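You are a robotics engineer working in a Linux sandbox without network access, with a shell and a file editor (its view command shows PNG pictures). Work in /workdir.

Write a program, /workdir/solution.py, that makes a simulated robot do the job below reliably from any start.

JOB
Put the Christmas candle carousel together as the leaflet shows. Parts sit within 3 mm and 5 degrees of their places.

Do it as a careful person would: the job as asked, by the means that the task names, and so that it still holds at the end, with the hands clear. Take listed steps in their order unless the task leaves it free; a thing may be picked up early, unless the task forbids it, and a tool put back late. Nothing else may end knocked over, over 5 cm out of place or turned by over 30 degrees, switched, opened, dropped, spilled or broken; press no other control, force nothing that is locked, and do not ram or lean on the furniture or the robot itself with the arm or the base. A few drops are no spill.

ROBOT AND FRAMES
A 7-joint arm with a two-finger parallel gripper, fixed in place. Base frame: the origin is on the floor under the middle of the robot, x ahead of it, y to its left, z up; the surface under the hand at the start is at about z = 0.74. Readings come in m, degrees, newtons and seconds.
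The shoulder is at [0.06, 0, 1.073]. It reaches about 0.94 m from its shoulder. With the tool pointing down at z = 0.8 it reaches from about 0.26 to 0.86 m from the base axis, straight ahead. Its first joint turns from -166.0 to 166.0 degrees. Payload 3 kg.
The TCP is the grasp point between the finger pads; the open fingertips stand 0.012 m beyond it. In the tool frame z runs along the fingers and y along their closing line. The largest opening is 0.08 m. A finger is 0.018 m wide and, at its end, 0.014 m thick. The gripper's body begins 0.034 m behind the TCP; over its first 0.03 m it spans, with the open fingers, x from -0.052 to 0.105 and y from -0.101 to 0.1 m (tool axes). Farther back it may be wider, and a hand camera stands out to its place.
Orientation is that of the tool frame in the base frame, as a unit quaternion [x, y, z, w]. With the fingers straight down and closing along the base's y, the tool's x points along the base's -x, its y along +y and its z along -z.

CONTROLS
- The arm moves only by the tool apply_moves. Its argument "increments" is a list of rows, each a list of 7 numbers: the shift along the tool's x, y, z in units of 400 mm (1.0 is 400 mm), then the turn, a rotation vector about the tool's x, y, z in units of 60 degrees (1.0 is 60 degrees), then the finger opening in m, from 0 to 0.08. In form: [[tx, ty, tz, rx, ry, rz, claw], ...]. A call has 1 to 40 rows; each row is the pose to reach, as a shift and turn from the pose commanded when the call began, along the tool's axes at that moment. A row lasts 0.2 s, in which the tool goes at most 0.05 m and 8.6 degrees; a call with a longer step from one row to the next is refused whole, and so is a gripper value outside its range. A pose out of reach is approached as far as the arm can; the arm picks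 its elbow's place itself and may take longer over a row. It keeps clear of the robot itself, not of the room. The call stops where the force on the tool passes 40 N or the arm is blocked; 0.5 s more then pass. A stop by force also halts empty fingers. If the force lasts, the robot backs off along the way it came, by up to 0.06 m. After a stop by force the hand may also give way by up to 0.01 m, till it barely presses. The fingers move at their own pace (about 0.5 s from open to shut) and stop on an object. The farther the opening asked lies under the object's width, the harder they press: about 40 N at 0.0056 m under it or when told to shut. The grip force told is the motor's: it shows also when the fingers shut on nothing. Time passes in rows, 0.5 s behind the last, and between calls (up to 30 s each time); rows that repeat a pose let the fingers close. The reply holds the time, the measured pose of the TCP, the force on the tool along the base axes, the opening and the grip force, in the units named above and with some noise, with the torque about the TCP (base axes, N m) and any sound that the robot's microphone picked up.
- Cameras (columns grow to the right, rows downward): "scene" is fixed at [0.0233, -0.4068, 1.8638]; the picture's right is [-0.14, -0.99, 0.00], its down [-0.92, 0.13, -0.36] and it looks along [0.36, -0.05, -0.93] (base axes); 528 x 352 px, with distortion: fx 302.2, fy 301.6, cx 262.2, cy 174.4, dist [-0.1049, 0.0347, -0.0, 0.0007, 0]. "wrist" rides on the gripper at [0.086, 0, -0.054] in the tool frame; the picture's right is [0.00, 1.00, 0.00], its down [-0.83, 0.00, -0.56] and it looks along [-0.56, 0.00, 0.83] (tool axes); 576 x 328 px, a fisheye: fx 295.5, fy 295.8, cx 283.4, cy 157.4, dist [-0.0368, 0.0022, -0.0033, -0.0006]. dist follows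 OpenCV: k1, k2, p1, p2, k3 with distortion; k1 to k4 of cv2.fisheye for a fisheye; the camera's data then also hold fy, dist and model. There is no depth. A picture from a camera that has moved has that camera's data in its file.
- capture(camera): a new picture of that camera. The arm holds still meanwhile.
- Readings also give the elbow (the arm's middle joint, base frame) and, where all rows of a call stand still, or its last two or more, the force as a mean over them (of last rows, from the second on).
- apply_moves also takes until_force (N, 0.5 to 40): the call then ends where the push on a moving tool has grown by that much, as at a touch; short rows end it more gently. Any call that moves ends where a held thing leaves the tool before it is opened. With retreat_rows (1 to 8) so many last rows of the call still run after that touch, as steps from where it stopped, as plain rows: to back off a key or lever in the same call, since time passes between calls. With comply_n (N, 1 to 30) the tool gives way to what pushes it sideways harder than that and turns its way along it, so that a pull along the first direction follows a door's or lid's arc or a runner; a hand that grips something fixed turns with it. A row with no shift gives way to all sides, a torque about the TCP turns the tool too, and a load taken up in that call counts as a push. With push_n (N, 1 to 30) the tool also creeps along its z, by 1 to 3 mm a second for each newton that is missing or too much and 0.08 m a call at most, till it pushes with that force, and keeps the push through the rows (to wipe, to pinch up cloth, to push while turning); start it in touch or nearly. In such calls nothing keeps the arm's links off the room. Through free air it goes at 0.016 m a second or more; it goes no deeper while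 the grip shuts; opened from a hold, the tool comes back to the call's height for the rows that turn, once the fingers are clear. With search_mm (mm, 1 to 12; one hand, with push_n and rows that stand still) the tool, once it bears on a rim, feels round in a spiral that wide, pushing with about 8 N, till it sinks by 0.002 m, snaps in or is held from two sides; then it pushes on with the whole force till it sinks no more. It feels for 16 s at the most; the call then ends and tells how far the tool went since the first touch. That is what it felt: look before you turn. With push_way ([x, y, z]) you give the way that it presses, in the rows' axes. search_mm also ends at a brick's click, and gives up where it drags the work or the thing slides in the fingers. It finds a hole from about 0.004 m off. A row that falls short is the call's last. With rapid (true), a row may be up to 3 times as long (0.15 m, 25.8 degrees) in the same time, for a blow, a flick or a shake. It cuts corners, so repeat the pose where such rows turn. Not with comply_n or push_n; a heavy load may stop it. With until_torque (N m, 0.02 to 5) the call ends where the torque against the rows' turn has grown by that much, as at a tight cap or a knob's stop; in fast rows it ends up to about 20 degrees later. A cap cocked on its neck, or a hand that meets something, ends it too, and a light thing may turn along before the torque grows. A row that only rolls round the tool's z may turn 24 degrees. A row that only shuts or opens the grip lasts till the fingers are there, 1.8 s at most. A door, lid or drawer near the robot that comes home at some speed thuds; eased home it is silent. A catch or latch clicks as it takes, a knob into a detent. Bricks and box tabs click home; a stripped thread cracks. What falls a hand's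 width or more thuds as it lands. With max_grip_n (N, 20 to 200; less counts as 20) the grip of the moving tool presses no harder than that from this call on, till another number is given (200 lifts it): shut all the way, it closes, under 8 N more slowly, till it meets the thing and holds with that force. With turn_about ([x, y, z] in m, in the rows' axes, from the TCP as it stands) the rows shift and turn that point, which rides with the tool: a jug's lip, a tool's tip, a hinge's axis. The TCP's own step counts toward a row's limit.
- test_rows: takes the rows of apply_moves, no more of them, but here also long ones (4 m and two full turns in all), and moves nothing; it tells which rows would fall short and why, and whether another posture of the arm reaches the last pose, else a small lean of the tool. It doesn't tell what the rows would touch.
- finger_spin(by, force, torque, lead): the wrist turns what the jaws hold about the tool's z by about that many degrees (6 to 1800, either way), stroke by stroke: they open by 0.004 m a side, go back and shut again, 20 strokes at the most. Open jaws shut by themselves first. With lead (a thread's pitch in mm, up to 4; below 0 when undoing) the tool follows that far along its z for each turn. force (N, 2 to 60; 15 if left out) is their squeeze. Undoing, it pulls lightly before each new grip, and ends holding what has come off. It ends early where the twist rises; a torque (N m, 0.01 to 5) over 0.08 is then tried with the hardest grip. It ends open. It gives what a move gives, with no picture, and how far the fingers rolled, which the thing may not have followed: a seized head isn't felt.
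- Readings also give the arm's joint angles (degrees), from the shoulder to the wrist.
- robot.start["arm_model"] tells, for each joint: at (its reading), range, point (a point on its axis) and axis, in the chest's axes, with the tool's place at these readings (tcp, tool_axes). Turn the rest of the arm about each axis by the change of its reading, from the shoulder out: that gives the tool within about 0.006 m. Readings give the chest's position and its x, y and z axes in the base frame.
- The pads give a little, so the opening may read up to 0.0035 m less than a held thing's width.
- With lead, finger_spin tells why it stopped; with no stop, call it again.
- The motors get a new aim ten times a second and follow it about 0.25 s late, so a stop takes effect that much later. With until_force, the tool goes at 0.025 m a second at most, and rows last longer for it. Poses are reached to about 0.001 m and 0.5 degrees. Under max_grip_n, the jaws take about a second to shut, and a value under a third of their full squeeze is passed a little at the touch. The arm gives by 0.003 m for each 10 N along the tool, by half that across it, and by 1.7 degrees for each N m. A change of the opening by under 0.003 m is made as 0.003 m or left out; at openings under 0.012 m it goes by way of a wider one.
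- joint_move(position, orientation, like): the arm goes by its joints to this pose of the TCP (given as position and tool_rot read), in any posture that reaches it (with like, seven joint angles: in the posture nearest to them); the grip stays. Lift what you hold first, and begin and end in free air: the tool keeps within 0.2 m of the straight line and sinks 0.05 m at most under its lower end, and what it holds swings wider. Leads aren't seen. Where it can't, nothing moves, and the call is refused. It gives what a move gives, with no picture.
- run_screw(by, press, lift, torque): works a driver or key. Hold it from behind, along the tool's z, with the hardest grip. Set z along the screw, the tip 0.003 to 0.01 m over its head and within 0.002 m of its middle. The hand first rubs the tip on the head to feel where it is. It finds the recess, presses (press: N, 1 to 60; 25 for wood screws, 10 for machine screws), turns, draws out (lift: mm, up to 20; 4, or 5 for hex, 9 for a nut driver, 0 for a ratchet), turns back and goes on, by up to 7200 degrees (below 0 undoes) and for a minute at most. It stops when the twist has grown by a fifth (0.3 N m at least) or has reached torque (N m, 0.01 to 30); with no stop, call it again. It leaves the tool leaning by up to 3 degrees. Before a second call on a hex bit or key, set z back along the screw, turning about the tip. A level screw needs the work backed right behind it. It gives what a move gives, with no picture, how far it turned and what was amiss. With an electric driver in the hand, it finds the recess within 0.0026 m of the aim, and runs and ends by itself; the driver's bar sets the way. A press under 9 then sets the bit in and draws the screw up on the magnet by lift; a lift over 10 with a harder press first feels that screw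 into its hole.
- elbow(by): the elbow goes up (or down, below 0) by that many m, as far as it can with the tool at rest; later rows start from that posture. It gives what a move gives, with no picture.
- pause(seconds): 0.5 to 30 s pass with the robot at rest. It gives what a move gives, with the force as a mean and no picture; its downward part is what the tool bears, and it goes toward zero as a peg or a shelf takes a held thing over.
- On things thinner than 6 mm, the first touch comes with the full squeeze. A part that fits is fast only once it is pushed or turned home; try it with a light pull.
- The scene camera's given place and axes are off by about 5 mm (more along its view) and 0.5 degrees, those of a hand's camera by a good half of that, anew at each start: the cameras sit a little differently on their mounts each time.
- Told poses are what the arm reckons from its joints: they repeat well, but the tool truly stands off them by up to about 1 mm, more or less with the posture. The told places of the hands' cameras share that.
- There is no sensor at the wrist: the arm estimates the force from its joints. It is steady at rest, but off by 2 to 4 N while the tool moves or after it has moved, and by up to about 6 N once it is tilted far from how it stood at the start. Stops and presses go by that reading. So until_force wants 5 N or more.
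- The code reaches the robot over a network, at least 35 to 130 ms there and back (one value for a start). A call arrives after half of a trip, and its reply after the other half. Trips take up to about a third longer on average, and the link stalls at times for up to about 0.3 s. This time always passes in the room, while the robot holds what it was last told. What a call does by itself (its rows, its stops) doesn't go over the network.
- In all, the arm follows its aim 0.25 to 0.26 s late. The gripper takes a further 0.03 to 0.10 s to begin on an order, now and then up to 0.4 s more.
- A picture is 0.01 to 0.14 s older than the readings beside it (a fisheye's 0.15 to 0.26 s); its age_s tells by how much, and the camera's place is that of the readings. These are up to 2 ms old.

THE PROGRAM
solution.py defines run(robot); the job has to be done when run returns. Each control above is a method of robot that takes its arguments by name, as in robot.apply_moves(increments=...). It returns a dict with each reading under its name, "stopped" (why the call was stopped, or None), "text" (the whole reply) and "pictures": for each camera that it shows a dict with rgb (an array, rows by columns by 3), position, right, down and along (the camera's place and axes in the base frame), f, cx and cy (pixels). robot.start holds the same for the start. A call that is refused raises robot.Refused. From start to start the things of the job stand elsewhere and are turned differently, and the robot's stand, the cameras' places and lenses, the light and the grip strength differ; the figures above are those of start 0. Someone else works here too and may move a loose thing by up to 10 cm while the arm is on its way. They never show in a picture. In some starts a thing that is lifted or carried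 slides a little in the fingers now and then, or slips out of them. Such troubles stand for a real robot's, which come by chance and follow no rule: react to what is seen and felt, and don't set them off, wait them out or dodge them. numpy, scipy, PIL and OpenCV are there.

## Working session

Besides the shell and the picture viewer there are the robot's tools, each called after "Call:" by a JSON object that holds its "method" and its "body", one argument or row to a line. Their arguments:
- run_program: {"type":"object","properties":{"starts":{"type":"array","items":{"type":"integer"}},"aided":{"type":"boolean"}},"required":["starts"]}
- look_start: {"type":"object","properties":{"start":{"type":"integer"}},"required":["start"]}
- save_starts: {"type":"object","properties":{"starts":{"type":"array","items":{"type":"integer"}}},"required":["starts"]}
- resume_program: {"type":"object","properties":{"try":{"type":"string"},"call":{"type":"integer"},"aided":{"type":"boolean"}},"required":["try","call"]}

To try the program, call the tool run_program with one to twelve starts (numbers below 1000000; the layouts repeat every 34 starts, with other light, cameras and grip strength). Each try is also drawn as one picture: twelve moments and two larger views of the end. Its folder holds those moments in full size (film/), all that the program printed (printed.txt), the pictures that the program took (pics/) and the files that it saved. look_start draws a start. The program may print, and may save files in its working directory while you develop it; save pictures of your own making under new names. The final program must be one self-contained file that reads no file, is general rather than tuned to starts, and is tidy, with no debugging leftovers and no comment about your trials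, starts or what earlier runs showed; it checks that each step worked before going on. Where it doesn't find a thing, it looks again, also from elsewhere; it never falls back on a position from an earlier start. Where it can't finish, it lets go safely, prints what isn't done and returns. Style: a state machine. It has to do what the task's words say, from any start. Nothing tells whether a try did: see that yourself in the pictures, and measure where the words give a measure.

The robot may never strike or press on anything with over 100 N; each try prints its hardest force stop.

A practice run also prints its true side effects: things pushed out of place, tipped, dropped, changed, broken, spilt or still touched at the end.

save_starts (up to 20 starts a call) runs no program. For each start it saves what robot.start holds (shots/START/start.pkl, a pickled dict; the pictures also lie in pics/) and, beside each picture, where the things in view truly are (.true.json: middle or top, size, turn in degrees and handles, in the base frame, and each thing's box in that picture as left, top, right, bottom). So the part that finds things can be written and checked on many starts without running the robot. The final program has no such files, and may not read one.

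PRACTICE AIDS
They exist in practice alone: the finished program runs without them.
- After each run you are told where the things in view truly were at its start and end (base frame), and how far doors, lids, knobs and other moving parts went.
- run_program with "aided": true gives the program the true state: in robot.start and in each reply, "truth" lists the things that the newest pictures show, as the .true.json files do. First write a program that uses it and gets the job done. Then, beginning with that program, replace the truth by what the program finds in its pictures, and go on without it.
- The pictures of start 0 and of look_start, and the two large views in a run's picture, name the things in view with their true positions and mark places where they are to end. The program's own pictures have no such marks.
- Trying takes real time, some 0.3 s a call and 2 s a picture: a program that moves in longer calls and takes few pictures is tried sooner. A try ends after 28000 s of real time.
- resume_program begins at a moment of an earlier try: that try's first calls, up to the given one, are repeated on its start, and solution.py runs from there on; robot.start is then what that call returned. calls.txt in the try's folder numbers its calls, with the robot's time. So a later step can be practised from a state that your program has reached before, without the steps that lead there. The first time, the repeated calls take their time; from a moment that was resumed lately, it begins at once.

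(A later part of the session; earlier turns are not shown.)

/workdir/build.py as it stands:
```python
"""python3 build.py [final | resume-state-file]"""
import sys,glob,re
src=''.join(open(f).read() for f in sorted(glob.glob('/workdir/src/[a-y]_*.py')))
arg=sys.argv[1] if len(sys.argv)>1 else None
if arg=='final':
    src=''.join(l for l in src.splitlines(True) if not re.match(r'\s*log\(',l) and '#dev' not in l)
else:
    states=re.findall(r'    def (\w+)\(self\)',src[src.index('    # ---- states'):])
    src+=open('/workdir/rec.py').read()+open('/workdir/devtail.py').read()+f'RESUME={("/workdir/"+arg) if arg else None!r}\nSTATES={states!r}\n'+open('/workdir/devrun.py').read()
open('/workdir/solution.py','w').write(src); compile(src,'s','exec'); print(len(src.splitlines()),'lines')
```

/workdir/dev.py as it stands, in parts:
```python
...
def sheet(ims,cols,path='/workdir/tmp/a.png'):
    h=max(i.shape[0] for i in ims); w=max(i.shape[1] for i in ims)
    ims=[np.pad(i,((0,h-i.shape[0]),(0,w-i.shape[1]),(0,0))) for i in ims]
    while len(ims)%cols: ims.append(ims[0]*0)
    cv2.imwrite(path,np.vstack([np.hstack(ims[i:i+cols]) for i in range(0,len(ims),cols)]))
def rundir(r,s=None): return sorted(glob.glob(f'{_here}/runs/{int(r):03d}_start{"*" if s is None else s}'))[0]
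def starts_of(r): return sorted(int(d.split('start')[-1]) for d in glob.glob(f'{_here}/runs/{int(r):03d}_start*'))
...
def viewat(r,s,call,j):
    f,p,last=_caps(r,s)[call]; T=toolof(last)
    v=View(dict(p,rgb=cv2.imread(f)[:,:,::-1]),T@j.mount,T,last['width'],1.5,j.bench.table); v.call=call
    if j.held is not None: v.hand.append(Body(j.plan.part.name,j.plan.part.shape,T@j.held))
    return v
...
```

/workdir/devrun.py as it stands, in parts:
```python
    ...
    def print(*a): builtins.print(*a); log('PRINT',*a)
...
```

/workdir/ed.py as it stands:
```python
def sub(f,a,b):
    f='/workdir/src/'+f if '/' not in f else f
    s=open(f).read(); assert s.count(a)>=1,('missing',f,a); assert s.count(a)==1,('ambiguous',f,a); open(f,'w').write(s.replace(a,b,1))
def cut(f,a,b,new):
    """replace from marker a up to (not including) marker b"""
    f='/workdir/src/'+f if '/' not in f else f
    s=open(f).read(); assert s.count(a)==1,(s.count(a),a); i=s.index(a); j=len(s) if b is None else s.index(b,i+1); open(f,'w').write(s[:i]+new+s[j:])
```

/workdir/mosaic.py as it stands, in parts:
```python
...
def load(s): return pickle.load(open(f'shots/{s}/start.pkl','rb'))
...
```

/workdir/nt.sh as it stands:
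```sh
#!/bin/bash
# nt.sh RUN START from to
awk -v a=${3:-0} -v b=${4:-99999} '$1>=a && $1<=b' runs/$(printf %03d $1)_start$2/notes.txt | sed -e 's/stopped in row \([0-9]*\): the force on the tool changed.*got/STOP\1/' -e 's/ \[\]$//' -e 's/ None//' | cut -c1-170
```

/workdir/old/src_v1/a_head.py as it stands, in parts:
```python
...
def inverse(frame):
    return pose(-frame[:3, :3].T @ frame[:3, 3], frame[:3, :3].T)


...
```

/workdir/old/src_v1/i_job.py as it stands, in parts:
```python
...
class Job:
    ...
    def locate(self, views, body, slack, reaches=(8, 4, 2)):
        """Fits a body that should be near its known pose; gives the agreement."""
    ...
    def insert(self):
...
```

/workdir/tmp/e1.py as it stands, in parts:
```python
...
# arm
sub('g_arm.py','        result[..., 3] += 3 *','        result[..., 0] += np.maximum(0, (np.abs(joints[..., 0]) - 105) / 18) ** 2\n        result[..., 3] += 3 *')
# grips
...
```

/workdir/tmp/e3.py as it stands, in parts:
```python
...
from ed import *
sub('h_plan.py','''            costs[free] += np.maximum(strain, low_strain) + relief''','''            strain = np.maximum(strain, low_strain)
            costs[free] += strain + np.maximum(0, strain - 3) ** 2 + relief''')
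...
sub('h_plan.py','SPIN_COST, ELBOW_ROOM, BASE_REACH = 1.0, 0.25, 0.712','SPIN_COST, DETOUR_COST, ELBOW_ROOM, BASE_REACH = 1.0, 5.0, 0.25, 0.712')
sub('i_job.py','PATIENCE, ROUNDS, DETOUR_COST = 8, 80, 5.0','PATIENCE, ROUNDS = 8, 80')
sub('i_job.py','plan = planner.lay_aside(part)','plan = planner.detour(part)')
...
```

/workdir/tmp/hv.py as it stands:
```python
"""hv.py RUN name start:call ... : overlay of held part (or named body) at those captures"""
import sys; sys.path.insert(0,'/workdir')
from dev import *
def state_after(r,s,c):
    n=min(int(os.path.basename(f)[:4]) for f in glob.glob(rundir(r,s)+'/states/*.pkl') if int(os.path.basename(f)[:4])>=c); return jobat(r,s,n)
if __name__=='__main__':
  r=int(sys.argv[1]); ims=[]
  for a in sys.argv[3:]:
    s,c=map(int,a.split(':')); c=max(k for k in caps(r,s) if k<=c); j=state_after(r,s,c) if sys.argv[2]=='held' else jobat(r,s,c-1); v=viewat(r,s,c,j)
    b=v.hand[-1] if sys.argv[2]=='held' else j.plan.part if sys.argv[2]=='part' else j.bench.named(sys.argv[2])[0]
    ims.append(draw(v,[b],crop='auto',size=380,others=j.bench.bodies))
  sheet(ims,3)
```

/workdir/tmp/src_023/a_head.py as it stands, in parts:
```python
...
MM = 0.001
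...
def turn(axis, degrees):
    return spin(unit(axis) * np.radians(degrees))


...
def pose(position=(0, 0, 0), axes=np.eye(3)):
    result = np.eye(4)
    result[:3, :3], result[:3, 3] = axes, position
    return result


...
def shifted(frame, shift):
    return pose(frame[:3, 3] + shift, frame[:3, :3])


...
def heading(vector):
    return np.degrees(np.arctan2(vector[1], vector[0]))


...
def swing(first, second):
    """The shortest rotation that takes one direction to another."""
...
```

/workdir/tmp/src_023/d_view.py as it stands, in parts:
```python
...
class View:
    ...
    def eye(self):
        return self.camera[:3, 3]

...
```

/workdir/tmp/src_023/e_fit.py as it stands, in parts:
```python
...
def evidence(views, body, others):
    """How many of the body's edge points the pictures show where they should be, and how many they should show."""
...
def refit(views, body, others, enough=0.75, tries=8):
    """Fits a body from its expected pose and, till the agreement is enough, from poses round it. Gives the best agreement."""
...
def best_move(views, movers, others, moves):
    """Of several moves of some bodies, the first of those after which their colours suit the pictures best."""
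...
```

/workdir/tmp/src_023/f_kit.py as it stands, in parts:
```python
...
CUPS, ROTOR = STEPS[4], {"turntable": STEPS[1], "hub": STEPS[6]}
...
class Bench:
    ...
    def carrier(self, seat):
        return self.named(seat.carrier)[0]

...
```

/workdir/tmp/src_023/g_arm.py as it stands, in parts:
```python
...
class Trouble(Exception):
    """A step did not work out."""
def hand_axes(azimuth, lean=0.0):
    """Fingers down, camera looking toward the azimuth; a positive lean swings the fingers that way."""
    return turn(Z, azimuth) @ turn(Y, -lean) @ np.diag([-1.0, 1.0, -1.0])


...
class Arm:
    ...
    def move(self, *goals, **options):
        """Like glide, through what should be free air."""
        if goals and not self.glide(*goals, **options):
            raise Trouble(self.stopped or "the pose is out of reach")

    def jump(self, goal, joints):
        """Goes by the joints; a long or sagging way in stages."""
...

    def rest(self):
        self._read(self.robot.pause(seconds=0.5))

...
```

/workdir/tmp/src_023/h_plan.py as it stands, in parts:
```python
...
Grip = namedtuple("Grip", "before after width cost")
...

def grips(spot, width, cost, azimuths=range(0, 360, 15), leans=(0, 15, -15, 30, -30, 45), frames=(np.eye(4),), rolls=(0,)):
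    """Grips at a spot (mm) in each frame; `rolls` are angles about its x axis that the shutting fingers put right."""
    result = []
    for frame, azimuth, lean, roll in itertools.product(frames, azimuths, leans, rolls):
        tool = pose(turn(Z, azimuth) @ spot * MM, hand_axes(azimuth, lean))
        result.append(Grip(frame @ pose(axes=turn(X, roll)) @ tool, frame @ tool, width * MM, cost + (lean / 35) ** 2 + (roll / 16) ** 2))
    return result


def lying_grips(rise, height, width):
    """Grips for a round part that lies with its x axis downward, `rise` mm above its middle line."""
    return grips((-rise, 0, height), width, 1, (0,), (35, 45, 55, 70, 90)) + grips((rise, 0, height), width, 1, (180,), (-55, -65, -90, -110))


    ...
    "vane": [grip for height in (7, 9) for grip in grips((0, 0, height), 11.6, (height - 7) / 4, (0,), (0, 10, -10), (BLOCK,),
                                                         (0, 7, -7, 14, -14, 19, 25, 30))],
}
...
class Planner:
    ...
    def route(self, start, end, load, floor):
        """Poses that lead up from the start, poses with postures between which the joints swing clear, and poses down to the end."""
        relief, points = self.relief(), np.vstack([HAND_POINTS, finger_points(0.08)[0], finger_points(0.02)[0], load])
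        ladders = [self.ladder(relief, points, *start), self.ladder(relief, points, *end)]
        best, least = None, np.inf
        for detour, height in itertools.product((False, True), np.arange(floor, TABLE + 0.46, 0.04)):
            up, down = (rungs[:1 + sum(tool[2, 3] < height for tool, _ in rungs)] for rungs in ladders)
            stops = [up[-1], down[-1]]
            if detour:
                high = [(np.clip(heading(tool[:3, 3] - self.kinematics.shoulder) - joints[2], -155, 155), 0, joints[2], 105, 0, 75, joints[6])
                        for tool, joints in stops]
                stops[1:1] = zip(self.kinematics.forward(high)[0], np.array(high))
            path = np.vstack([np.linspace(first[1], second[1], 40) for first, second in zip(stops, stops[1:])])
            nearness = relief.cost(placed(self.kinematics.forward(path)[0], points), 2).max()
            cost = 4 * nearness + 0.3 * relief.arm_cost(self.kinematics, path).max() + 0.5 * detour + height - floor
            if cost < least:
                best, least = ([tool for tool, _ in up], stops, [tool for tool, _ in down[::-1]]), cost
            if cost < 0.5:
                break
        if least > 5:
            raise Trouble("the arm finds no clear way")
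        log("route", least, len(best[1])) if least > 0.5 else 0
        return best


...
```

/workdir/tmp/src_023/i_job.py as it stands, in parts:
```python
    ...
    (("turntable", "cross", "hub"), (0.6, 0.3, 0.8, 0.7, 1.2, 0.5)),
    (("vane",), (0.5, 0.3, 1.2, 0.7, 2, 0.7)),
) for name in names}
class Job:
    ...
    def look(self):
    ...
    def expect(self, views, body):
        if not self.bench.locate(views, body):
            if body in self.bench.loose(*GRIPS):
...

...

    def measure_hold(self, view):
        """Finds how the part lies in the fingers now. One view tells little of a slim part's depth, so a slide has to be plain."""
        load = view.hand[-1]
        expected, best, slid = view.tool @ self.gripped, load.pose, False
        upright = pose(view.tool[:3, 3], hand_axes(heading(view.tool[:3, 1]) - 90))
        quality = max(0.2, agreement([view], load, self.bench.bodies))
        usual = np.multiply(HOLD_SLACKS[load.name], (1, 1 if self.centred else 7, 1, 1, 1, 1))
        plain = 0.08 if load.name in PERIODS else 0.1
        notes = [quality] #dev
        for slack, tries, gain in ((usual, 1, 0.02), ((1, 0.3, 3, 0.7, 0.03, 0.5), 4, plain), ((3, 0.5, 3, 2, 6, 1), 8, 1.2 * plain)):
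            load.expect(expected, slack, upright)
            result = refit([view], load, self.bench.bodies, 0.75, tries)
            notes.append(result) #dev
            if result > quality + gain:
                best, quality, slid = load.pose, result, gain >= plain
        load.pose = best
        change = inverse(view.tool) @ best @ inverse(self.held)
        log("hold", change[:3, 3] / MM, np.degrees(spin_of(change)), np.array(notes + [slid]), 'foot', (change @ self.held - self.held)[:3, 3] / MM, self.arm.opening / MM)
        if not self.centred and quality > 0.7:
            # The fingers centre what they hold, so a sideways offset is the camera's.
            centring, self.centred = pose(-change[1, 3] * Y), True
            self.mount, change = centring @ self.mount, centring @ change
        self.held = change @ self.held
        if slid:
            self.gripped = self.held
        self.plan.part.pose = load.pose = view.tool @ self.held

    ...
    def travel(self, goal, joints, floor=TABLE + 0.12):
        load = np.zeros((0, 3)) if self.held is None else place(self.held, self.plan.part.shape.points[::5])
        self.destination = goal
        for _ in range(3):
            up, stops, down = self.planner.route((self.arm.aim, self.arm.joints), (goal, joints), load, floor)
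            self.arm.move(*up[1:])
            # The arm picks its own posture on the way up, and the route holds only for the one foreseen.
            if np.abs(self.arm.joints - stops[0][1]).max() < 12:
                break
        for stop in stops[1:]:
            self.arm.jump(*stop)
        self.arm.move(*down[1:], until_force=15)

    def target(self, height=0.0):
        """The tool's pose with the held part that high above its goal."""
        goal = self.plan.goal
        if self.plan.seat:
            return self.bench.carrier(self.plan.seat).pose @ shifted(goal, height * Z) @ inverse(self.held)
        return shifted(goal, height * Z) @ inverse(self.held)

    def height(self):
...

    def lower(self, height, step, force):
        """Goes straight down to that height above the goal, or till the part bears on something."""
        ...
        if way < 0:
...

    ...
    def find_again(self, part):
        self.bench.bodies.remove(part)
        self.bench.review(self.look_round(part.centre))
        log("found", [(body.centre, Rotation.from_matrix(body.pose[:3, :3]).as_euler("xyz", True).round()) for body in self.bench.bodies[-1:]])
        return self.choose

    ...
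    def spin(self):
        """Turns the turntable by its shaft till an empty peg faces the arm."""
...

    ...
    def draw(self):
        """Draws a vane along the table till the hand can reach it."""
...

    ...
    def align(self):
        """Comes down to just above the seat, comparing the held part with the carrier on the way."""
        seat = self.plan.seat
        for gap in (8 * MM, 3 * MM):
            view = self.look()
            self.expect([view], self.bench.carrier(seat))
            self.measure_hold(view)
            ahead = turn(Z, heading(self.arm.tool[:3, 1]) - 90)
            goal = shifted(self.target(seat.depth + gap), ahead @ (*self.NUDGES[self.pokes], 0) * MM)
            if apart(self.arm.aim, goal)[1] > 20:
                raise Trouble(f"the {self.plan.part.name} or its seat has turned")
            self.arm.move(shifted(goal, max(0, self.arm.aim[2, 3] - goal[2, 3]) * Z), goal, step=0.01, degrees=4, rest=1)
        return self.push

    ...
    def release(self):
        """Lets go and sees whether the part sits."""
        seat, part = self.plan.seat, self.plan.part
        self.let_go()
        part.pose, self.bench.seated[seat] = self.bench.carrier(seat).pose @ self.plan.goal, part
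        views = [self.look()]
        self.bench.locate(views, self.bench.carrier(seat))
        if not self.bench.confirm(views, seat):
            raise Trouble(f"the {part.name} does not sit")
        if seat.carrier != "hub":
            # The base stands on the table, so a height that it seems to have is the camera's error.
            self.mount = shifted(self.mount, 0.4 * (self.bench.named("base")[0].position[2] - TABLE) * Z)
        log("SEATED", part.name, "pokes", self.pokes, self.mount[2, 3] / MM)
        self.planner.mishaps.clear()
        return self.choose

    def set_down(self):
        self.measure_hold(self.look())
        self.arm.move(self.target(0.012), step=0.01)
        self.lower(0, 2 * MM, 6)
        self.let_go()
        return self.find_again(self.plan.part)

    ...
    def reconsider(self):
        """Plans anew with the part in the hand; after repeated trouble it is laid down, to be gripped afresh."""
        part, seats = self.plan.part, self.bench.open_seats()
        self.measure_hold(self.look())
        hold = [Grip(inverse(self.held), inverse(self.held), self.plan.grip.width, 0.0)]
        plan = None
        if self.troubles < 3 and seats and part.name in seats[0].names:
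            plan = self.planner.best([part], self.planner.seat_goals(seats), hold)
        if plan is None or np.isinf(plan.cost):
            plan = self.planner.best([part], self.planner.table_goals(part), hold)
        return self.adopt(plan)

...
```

```bash
cd /workdir && python3 - <<'E'
from ed import *
cut('h_plan.py','def grips(','def lying_grips','''def grips(spot, width, cost, azimuths=range(0, 360, 15), leans=(0, 15, -15, 30, -30, 45), frames=(np.eye(4),), rolls=(0,), pitch=0):
    """Grips at a spot (mm) in each frame.

    `rolls` are angles about its x axis that the shutting fingers put right; the table then tips the part by `pitch`."""
    result = []
    for frame, azimuth, lean, roll in itertools.product(frames, azimuths, leans, rolls):
        tool = pose(turn(Z, azimuth) @ spot * MM, hand_axes(azimuth, lean))
        askew = pose(axes=turn(X, roll) @ turn(Y, pitch * (abs(roll) > 10)))
        result.append(Grip(frame @ askew @ tool, frame @ tool, width * MM, cost + (lean / 35) ** 2 + (roll / 16) ** 2))
    return result


''')
sub('h_plan.py','(0, 7, -7, 14, -14, 19, 25, 30))]','(0, 7, -7, 14, -14, 19, 25, 30), 3.5)]')
sub('i_job.py','(("vane",), (0.5, 0.3, 1.2, 0.7, 2, 0.7))','(("vane",), (0.15, 0.3, 1.2, 0.7, 0.4, 0.7))')
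cut('i_job.py','        plain = 0.08 if','        load.pose = best\n','''        slides = [(drop, (0.6, 0.3, 2, 0.7, 0.3, 0.5), 2, 0.12 + drop / 600) for drop in range(0, 40, 4)]
        notes = [quality] #dev
        for drop, slack, tries, doubt in [(0, usual, 1, 0.02), *slides, (0, (3, 0.5, 3, 2, 6, 1), 8, 0.16)]:
            if quality + doubt < 0.9:
                load.expect(shifted(expected, -drop * MM * Z), slack, upright)
                result = refit([view], load, self.bench.bodies, 0.75, tries) - doubt
                notes.append(result + doubt) #dev
                if result > quality:
                    best, quality, slid = load.pose, result, slack is not usual
        notes = [notes[0], (notes + [0])[1], max([0] + notes[2:12]), (notes + [0] * 13)[12]] #dev
''')
# posture check on the way
cut('i_job.py','        for _ in range(3):\n            up, stops','    def target','''        for _ in range(5):
            up, stops, down = self.planner.route((self.arm.aim, self.arm.joints), (goal, joints), load, floor)
            self.arm.move(*up[1:])
            if self.arm.swing(stops):
                return self.arm.move(*down[1:], until_force=15)
        raise Trouble("the arm does not take the postures foreseen")

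''')
sub('g_arm.py','''    def rest(self):
''','''    def swing(self, stops):
        """Goes from one pose and posture to the next; gives up where the arm has picked another posture."""
        for (_, foreseen), stop in itertools.pairwise(stops):
            if np.abs(self.joints - foreseen).max() > 12:
                return False
            self.jump(*stop)
        return True

    def rest(self):
''')
sub('h_plan.py','-155, 155), 0, joints[2], 105, 0, 75, joints[6])','-155, 155), -12, joints[2], 113, 0, 77, joints[6])')
sub('i_job.py','''        self.bench.locate(views, self.bench.carrier(seat))
        if not self''','''        self.bench.locate(views, part if part.name in ROTOR else self.bench.carrier(seat))
        if not self''')
E
python3 build.py; cd tmp; cat > y7.py <<'E'
"""replay of the first three looks of each hold with the new estimator"""
from w4 import *
import dev
names=sys.argv[1].split(','); out=[]; dev.log=lambda *a: out.append(a) if a[0]=='hold' else 0; n=0; t=time.time()
for r in map(int,sys.argv[2:]):
  for s in starts_of(r):
    k=9
    for l in open(rundir(r,s)+'/notes.txt'):
        w=l.split()
        if len(w)<2: continue
        if w[1]=='PLAN': k=0 if w[2] in names and 'None' not in l else 9
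        if w[1]=='hold' and k<3:
            c=int(w[0]); j=state_after(r,s,c)
            if j.held is None: k=9; continue
            h=[np.array(x.split(),float) for x in re.findall(r'\[([^\]]*)\]',l)]
            if k==0: nominal=held=gripped=inverse(pose(h[0]*MM,spin(np.radians(h[1]))))@j.held; show=False
            j.held,j.gripped,j.centred=held,gripped,True; v=viewat(r,s,c,j); j.measure_hold(v); held,gripped=j.held,j.gripped; k+=1; n+=1
            show|=bool(out[-1][3][4])
            if show: up=turn(Z,heading(v.tool[:3,1])-90); print(r,s,c,j.plan.part.name,k,((v.tool@held-v.tool@nominal)[:3,3]@up/MM).round(1),out[-1][3].round(2),w[-1],flush=True)
print(n,time.time()-t)
E
export OMP_NUM_THREADS=1 OPENBLAS_NUM_THREADS=1
python3 y7.py candle 17 23 > y7a.txt 2>&1 &
python3 y7.py singer,snowman,turntable,post,hub,cross 23 > y7b.txt 2>&1; wait; cat y7a.txt y7b.txt
```

```text
2040 lines
279 109.5390841960907
23 24 41 turntable 1 [ -2.2   1.  -31.6] [0.2  0.18 0.7  0.7  1.  ] 6.80
23 24 46 turntable 2 [ -0.5   0.2 -33.9] [0.48 0.71 0.7  0.71 0.  ] 6.50
23 24 49 turntable 3 [ -0.7   0.4 -33.9] [0.7  0.7  0.69 0.7  0.  ] 6.50
23 35 181 snowman 2 [-4.9  0.1 -1.2] [0.2  0.31 0.33 0.52 1.  ] 17.30
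23 35 184 snowman 3 [-4.7  0.1 -1.9] [0.6  0.61 0.6  0.6  0.  ] 17.30
363 124.3677625656128
```

```bash
cd /workdir/tmp && ../nt.sh 2>/dev/null; cd /workdir; ./nt.sh 23 35 170 190 | grep "hold\|lower\|grasp"; cd tmp; cat > y8.py <<'E'
from w4 import *
ims=[]
for r,s,c in ((23,35,410),(17,0,574),(23,55,427)):
    l=[l for l in open(rundir(r,s)+'/notes.txt') if l.startswith(f'{c} hold')][0]; h=[np.array(x.split(),float) for x in re.findall(r'\[([^\]]*)\]',l)]
    j=state_after(r,s,c); j.held=inverse(pose(h[0]*MM,spin(np.radians(h[1]))))@j.held; v=viewat(r,s,c,j); load=v.hand[-1]; e=load.pose; up=pose(v.tool[:3,3],hand_axes(heading(v.tool[:3,1])-90))
    res=[]
    for drop in range(0,28,4):
        load.expect(shifted(e,-drop*MM*Z),(0.6,0.3,2,0.7,0.3,0.5),up); q=refit([v],load,j.bench.bodies,0.75,2); res.append((q,load.pose)); print(f'{drop}:{q:.2f}/{evidence([v],load,j.bench.bodies)[1]}@{(load.pose-e)[2,3]/MM:.0f}',end=' ')
    load.pose=e; m=best_move([v],[load],j.bench.bodies,[pose(-d*MM*Z) for d in range(0,40,2)]); print('colour',m[2,3])
    load.expect(m@e,(0.6,0.3,2,0.7,0.3,0.5),up); refit([v],load,j.bench.bodies,0.75,2); ims.append(draw(v,[load],2,(180,60,390,328),others=j.bench.bodies))
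sheet(ims,3)
E
python3 y8.py
```

```text
172 grasp 18.00 [0.85 0.43 -0.18] [0.29 -0.09 -0.04] [-0.80 1.64 1.68]
175 hold [-0.17 0.14 -0.09] [0.23 -0.00 -0.19] [0.67 0.73 0.72 0.72 0.00] foot [-0.17 -0.07 -0.09] 18.00
181 hold [0.25 -0.06 2.33] [-0.24 8.86 0.29] [0.20 0.32 0.32 0.52 1.00] foot [4.73 0.21 -2.20] 17.30
184 hold [-0.00 -0.00 0.00] [0.00 0.00 -0.00] [0.59 0.60 0.60 0.60 0.00] foot [-0.00 -0.00 -0.00] 17.30
186 lower 6 [0.09 0.13 1.67] [1.50 1.40 1.00] False
187 lower 7 [0.39 0.43 -0.03] [1.40 1.20 1.30] True
0:0.33/35@4 4:0.30/50@-3 8:0.31/49@-4 12:0.31/57@-9 16:0.32/75@-12 20:0.38/70@-21 24:0.38/69@-22 colour -0.026000000000000002
0:0.28/38@3 4:0.40/36@-11 8:0.38/36@-11 12:0.39/38@-12 16:0.40/40@-13 20:0.40/42@-14 24:0.27/51@-29 colour 0.0
0:0.30/33@1 4:0.34/35@1 8:0.34/41@-3 12:0.36/38@-1 16:0.35/41@-3 20:0.34/43@-5 24:0.21/55@-29 colour 0.0
```

View /workdir/tmp/a.png

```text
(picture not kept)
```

```bash
cd /workdir && grep -c "def swing" src/g_arm.py; cat > tmp/z7.py <<'E'
import sys; sys.path.insert(0,'/workdir')
from dev import *
W=dict(turntable=16,singer=16,snowman=17.6,post=17.6,cross=13,candle=13.6,hub=53.8,vane=11.6); res={}
for r in map(int,sys.argv[1:]):
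  for s in starts_of(r):
    for l in open(rundir(r,s)+'/notes.txt'):
        w=l.split()
        if len(w)<2: continue
        if w[1]=='PLAN': name=w[2]; seat=' seat ' in l
        if w[1]=='grasp': g=min(float(w[2]),W[name]); key=(r,s,int(w[0]))
        if w[1]=='hold' and seat: d=res.setdefault(name,{}); d[key]=min(d.get(key,9),round(float(w[-1])-g,1))
for n,d in res.items(): print(n,len(d),sorted((v,k) for k,v in d.items())[:6])
E
python3 tmp/z7.py 17 20 23
```

```text
1
turntable 36 [(-9.1, (23, 24, 38)), (0.0, (17, 0, 41)), (0.0, (17, 7, 38)), (0.0, (17, 9, 38)), (0.0, (17, 11, 68)), (0.0, (17, 12, 108))]
snowman 36 [(-0.3, (23, 35, 172)), (-0.2, (20, 25, 111)), (-0.1, (23, 24, 67)), (-0.1, (23, 27, 95)), (0.0, (17, 7, 67)), (0.0, (20, 5, 112))]
singer 71 [(0.1, (17, 0, 215)), (0.2, (20, 25, 172)), (0.3, (20, 4, 127)), (0.3, (20, 4, 217)), (0.3, (23, 35, 112)), (0.4, (17, 2, 128))]
post 141 [(-1.2, (17, 7, 264)), (-0.2, (23, 23, 231)), (-0.1, (20, 1, 260)), (-0.1, (20, 21, 232)), (-0.1, (20, 21, 290)), (-0.1, (23, 27, 198))]
cross 35 [(0.0, (17, 0, 454)), (0.0, (17, 16, 305)), (0.0, (17, 25, 349)), (0.0, (20, 4, 366)), (0.0, (20, 5, 333)), (0.0, (20, 21, 349))]
candle 140 [(-1.5, (23, 35, 407)), (-1.1, (17, 0, 571)), (-0.2, (17, 7, 497)), (-0.2, (23, 22, 404)), (-0.2, (23, 43, 353)), (-0.1, (17, 15, 375))]
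hub 35 [(-0.3, (17, 15, 465)), (-0.2, (20, 19, 466)), (0.0, (17, 0, 615)), (0.0, (17, 2, 496)), (0.0, (17, 12, 504)), (0.0, (17, 16, 466))]
vane 207 [(-0.5, (20, 21, 930)), (-0.4, (17, 25, 622)), (-0.4, (20, 4, 732)), (-0.4, (20, 18, 701)), (-0.4, (23, 31, 544)), (-0.3, (17, 15, 549))]
```

```bash
cd /workdir && python3 - <<'E'
from ed import *
sub('i_job.py','''    def measure_hold(self''','''    def slipping(self):
        """Whether the fingers have closed in on a thinner place of the part."""
        return self.arm.opening < self.plan.grip.width - 0.8 * MM

    def measure_hold(self''')
sub('i_job.py','''        self.bench.bodies.remove(part)
        self.bench.in_hand = part.name
''','''        self.plan = self.plan._replace(grip=grip._replace(width=min(grip.width, self.arm.opening)))
        self.bench.bodies.remove(part)
        self.bench.in_hand = part.name
''')
sub('i_job.py','''            view = self.look()
            self.expect([view], self.bench.carrier(seat))
''','''            view = self.look()
            if self.slipping():
                raise Trouble(f"the {self.plan.part.name} is slipping out")
            self.expect([view], self.bench.carrier(seat))
''')
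sub('i_job.py','goal, step=0.01, degrees=4, rest=1)','goal, step=0.01, degrees=4, rest=1, until_force=12)')
sub('i_job.py','if self.troubles < 3 and seats and part.name in seats[0].names:','if seats and part.name in seats[0].names and self.troubles < 3 and self.pokes < len(self.NUDGES) and not self.slipping():')
sub('i_job.py','Plans anew with the part in the hand; after repeated trouble it is laid down','Plans anew with the part in the hand; where the hold is in doubt, the part is laid down')
sub('i_job.py','''        self.arm.move(self.target(0.012), step=0.01)
        self.lower(0, 2 * MM, 6)
''','''        self.arm.move(self.target(self.height()), step=0.01)
        self.lower(0, 2 * MM, 6)
''')
E
python3 build.py; sed -n '/def reconsider/,/def inspect/p' src/i_job.py; awk 'length>140' src/*.py | grep -v "log(" | wc -l;  grep -h "lower 6" runs/023*/notes.txt | wc -l; for d in runs/023*; do awk '/PLAN/{t=/TABLE/;n=$3} t&&/lower/{print n,$4,$5,$6,$NF}' $d/notes.txt; done | tr '\n' ';'
```

```text
2047 lines
    def reconsider(self):
        """Plans anew with the part in the hand; where the hold is in doubt, the part is laid down, to be gripped afresh."""
        part, seats = self.plan.part, self.bench.open_seats()
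        self.measure_hold(self.look())
        hold = [Grip(inverse(self.held), inverse(self.held), self.plan.grip.width, 0.0)]
        plan = None
        if seats and part.name in seats[0].names and self.troubles < 3 and self.pokes < len(self.NUDGES) and not self.slipping():
            plan = self.planner.best([part], self.planner.seat_goals(seats), hold)
        if plan is None or np.isinf(plan.cost):
            plan = self.planner.best([part], self.planner.table_goals(part), hold)
        return self.adopt(plan)

    def inspect(self):
8
326
vane [1.18 -0.28 0.20] False;singer [-0.27 0.16 0.50] False;vane [0.29 -0.08 0.59] False;vane [-0.12 -0.36 -0.60] False;post [-0.00 0.29 -0.19] False;singer [-0.06 0.15 0.15] False;vane [-0.17 0.73 0.22] False;vane [0.30 -0.15 0.26] False;vane [0.17 0.05 0.59] False;vane [0.06 0.52 0.26] False;vane [-0.166 0.357 0.915] True;vane [0.15 0.30 -0.10] False;vane [-0.17 -0.21 0.50] False;vane [0.22 0.12 -0.08] False;vane [0.22 0.55 0.40] False;candle [-0.85 3.15 18.23] True;vane [0.18 -0.42 0.03] False;vane [-0.11 0.21 0.36] False;vane [-0.17 -0.22 -0.19] False;vane [0.12 0.25 -0.16] False;vane [-0.38 0.08 0.06] False;vane [-0.08 -0.07 0.38] False;vane [0.04 -0.25 -0.00] False;vane [-0.24 0.55 -0.38] False;vane [-0.51 0.16 0.49] False;vane [0.57 0.19 0.69] False;
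```

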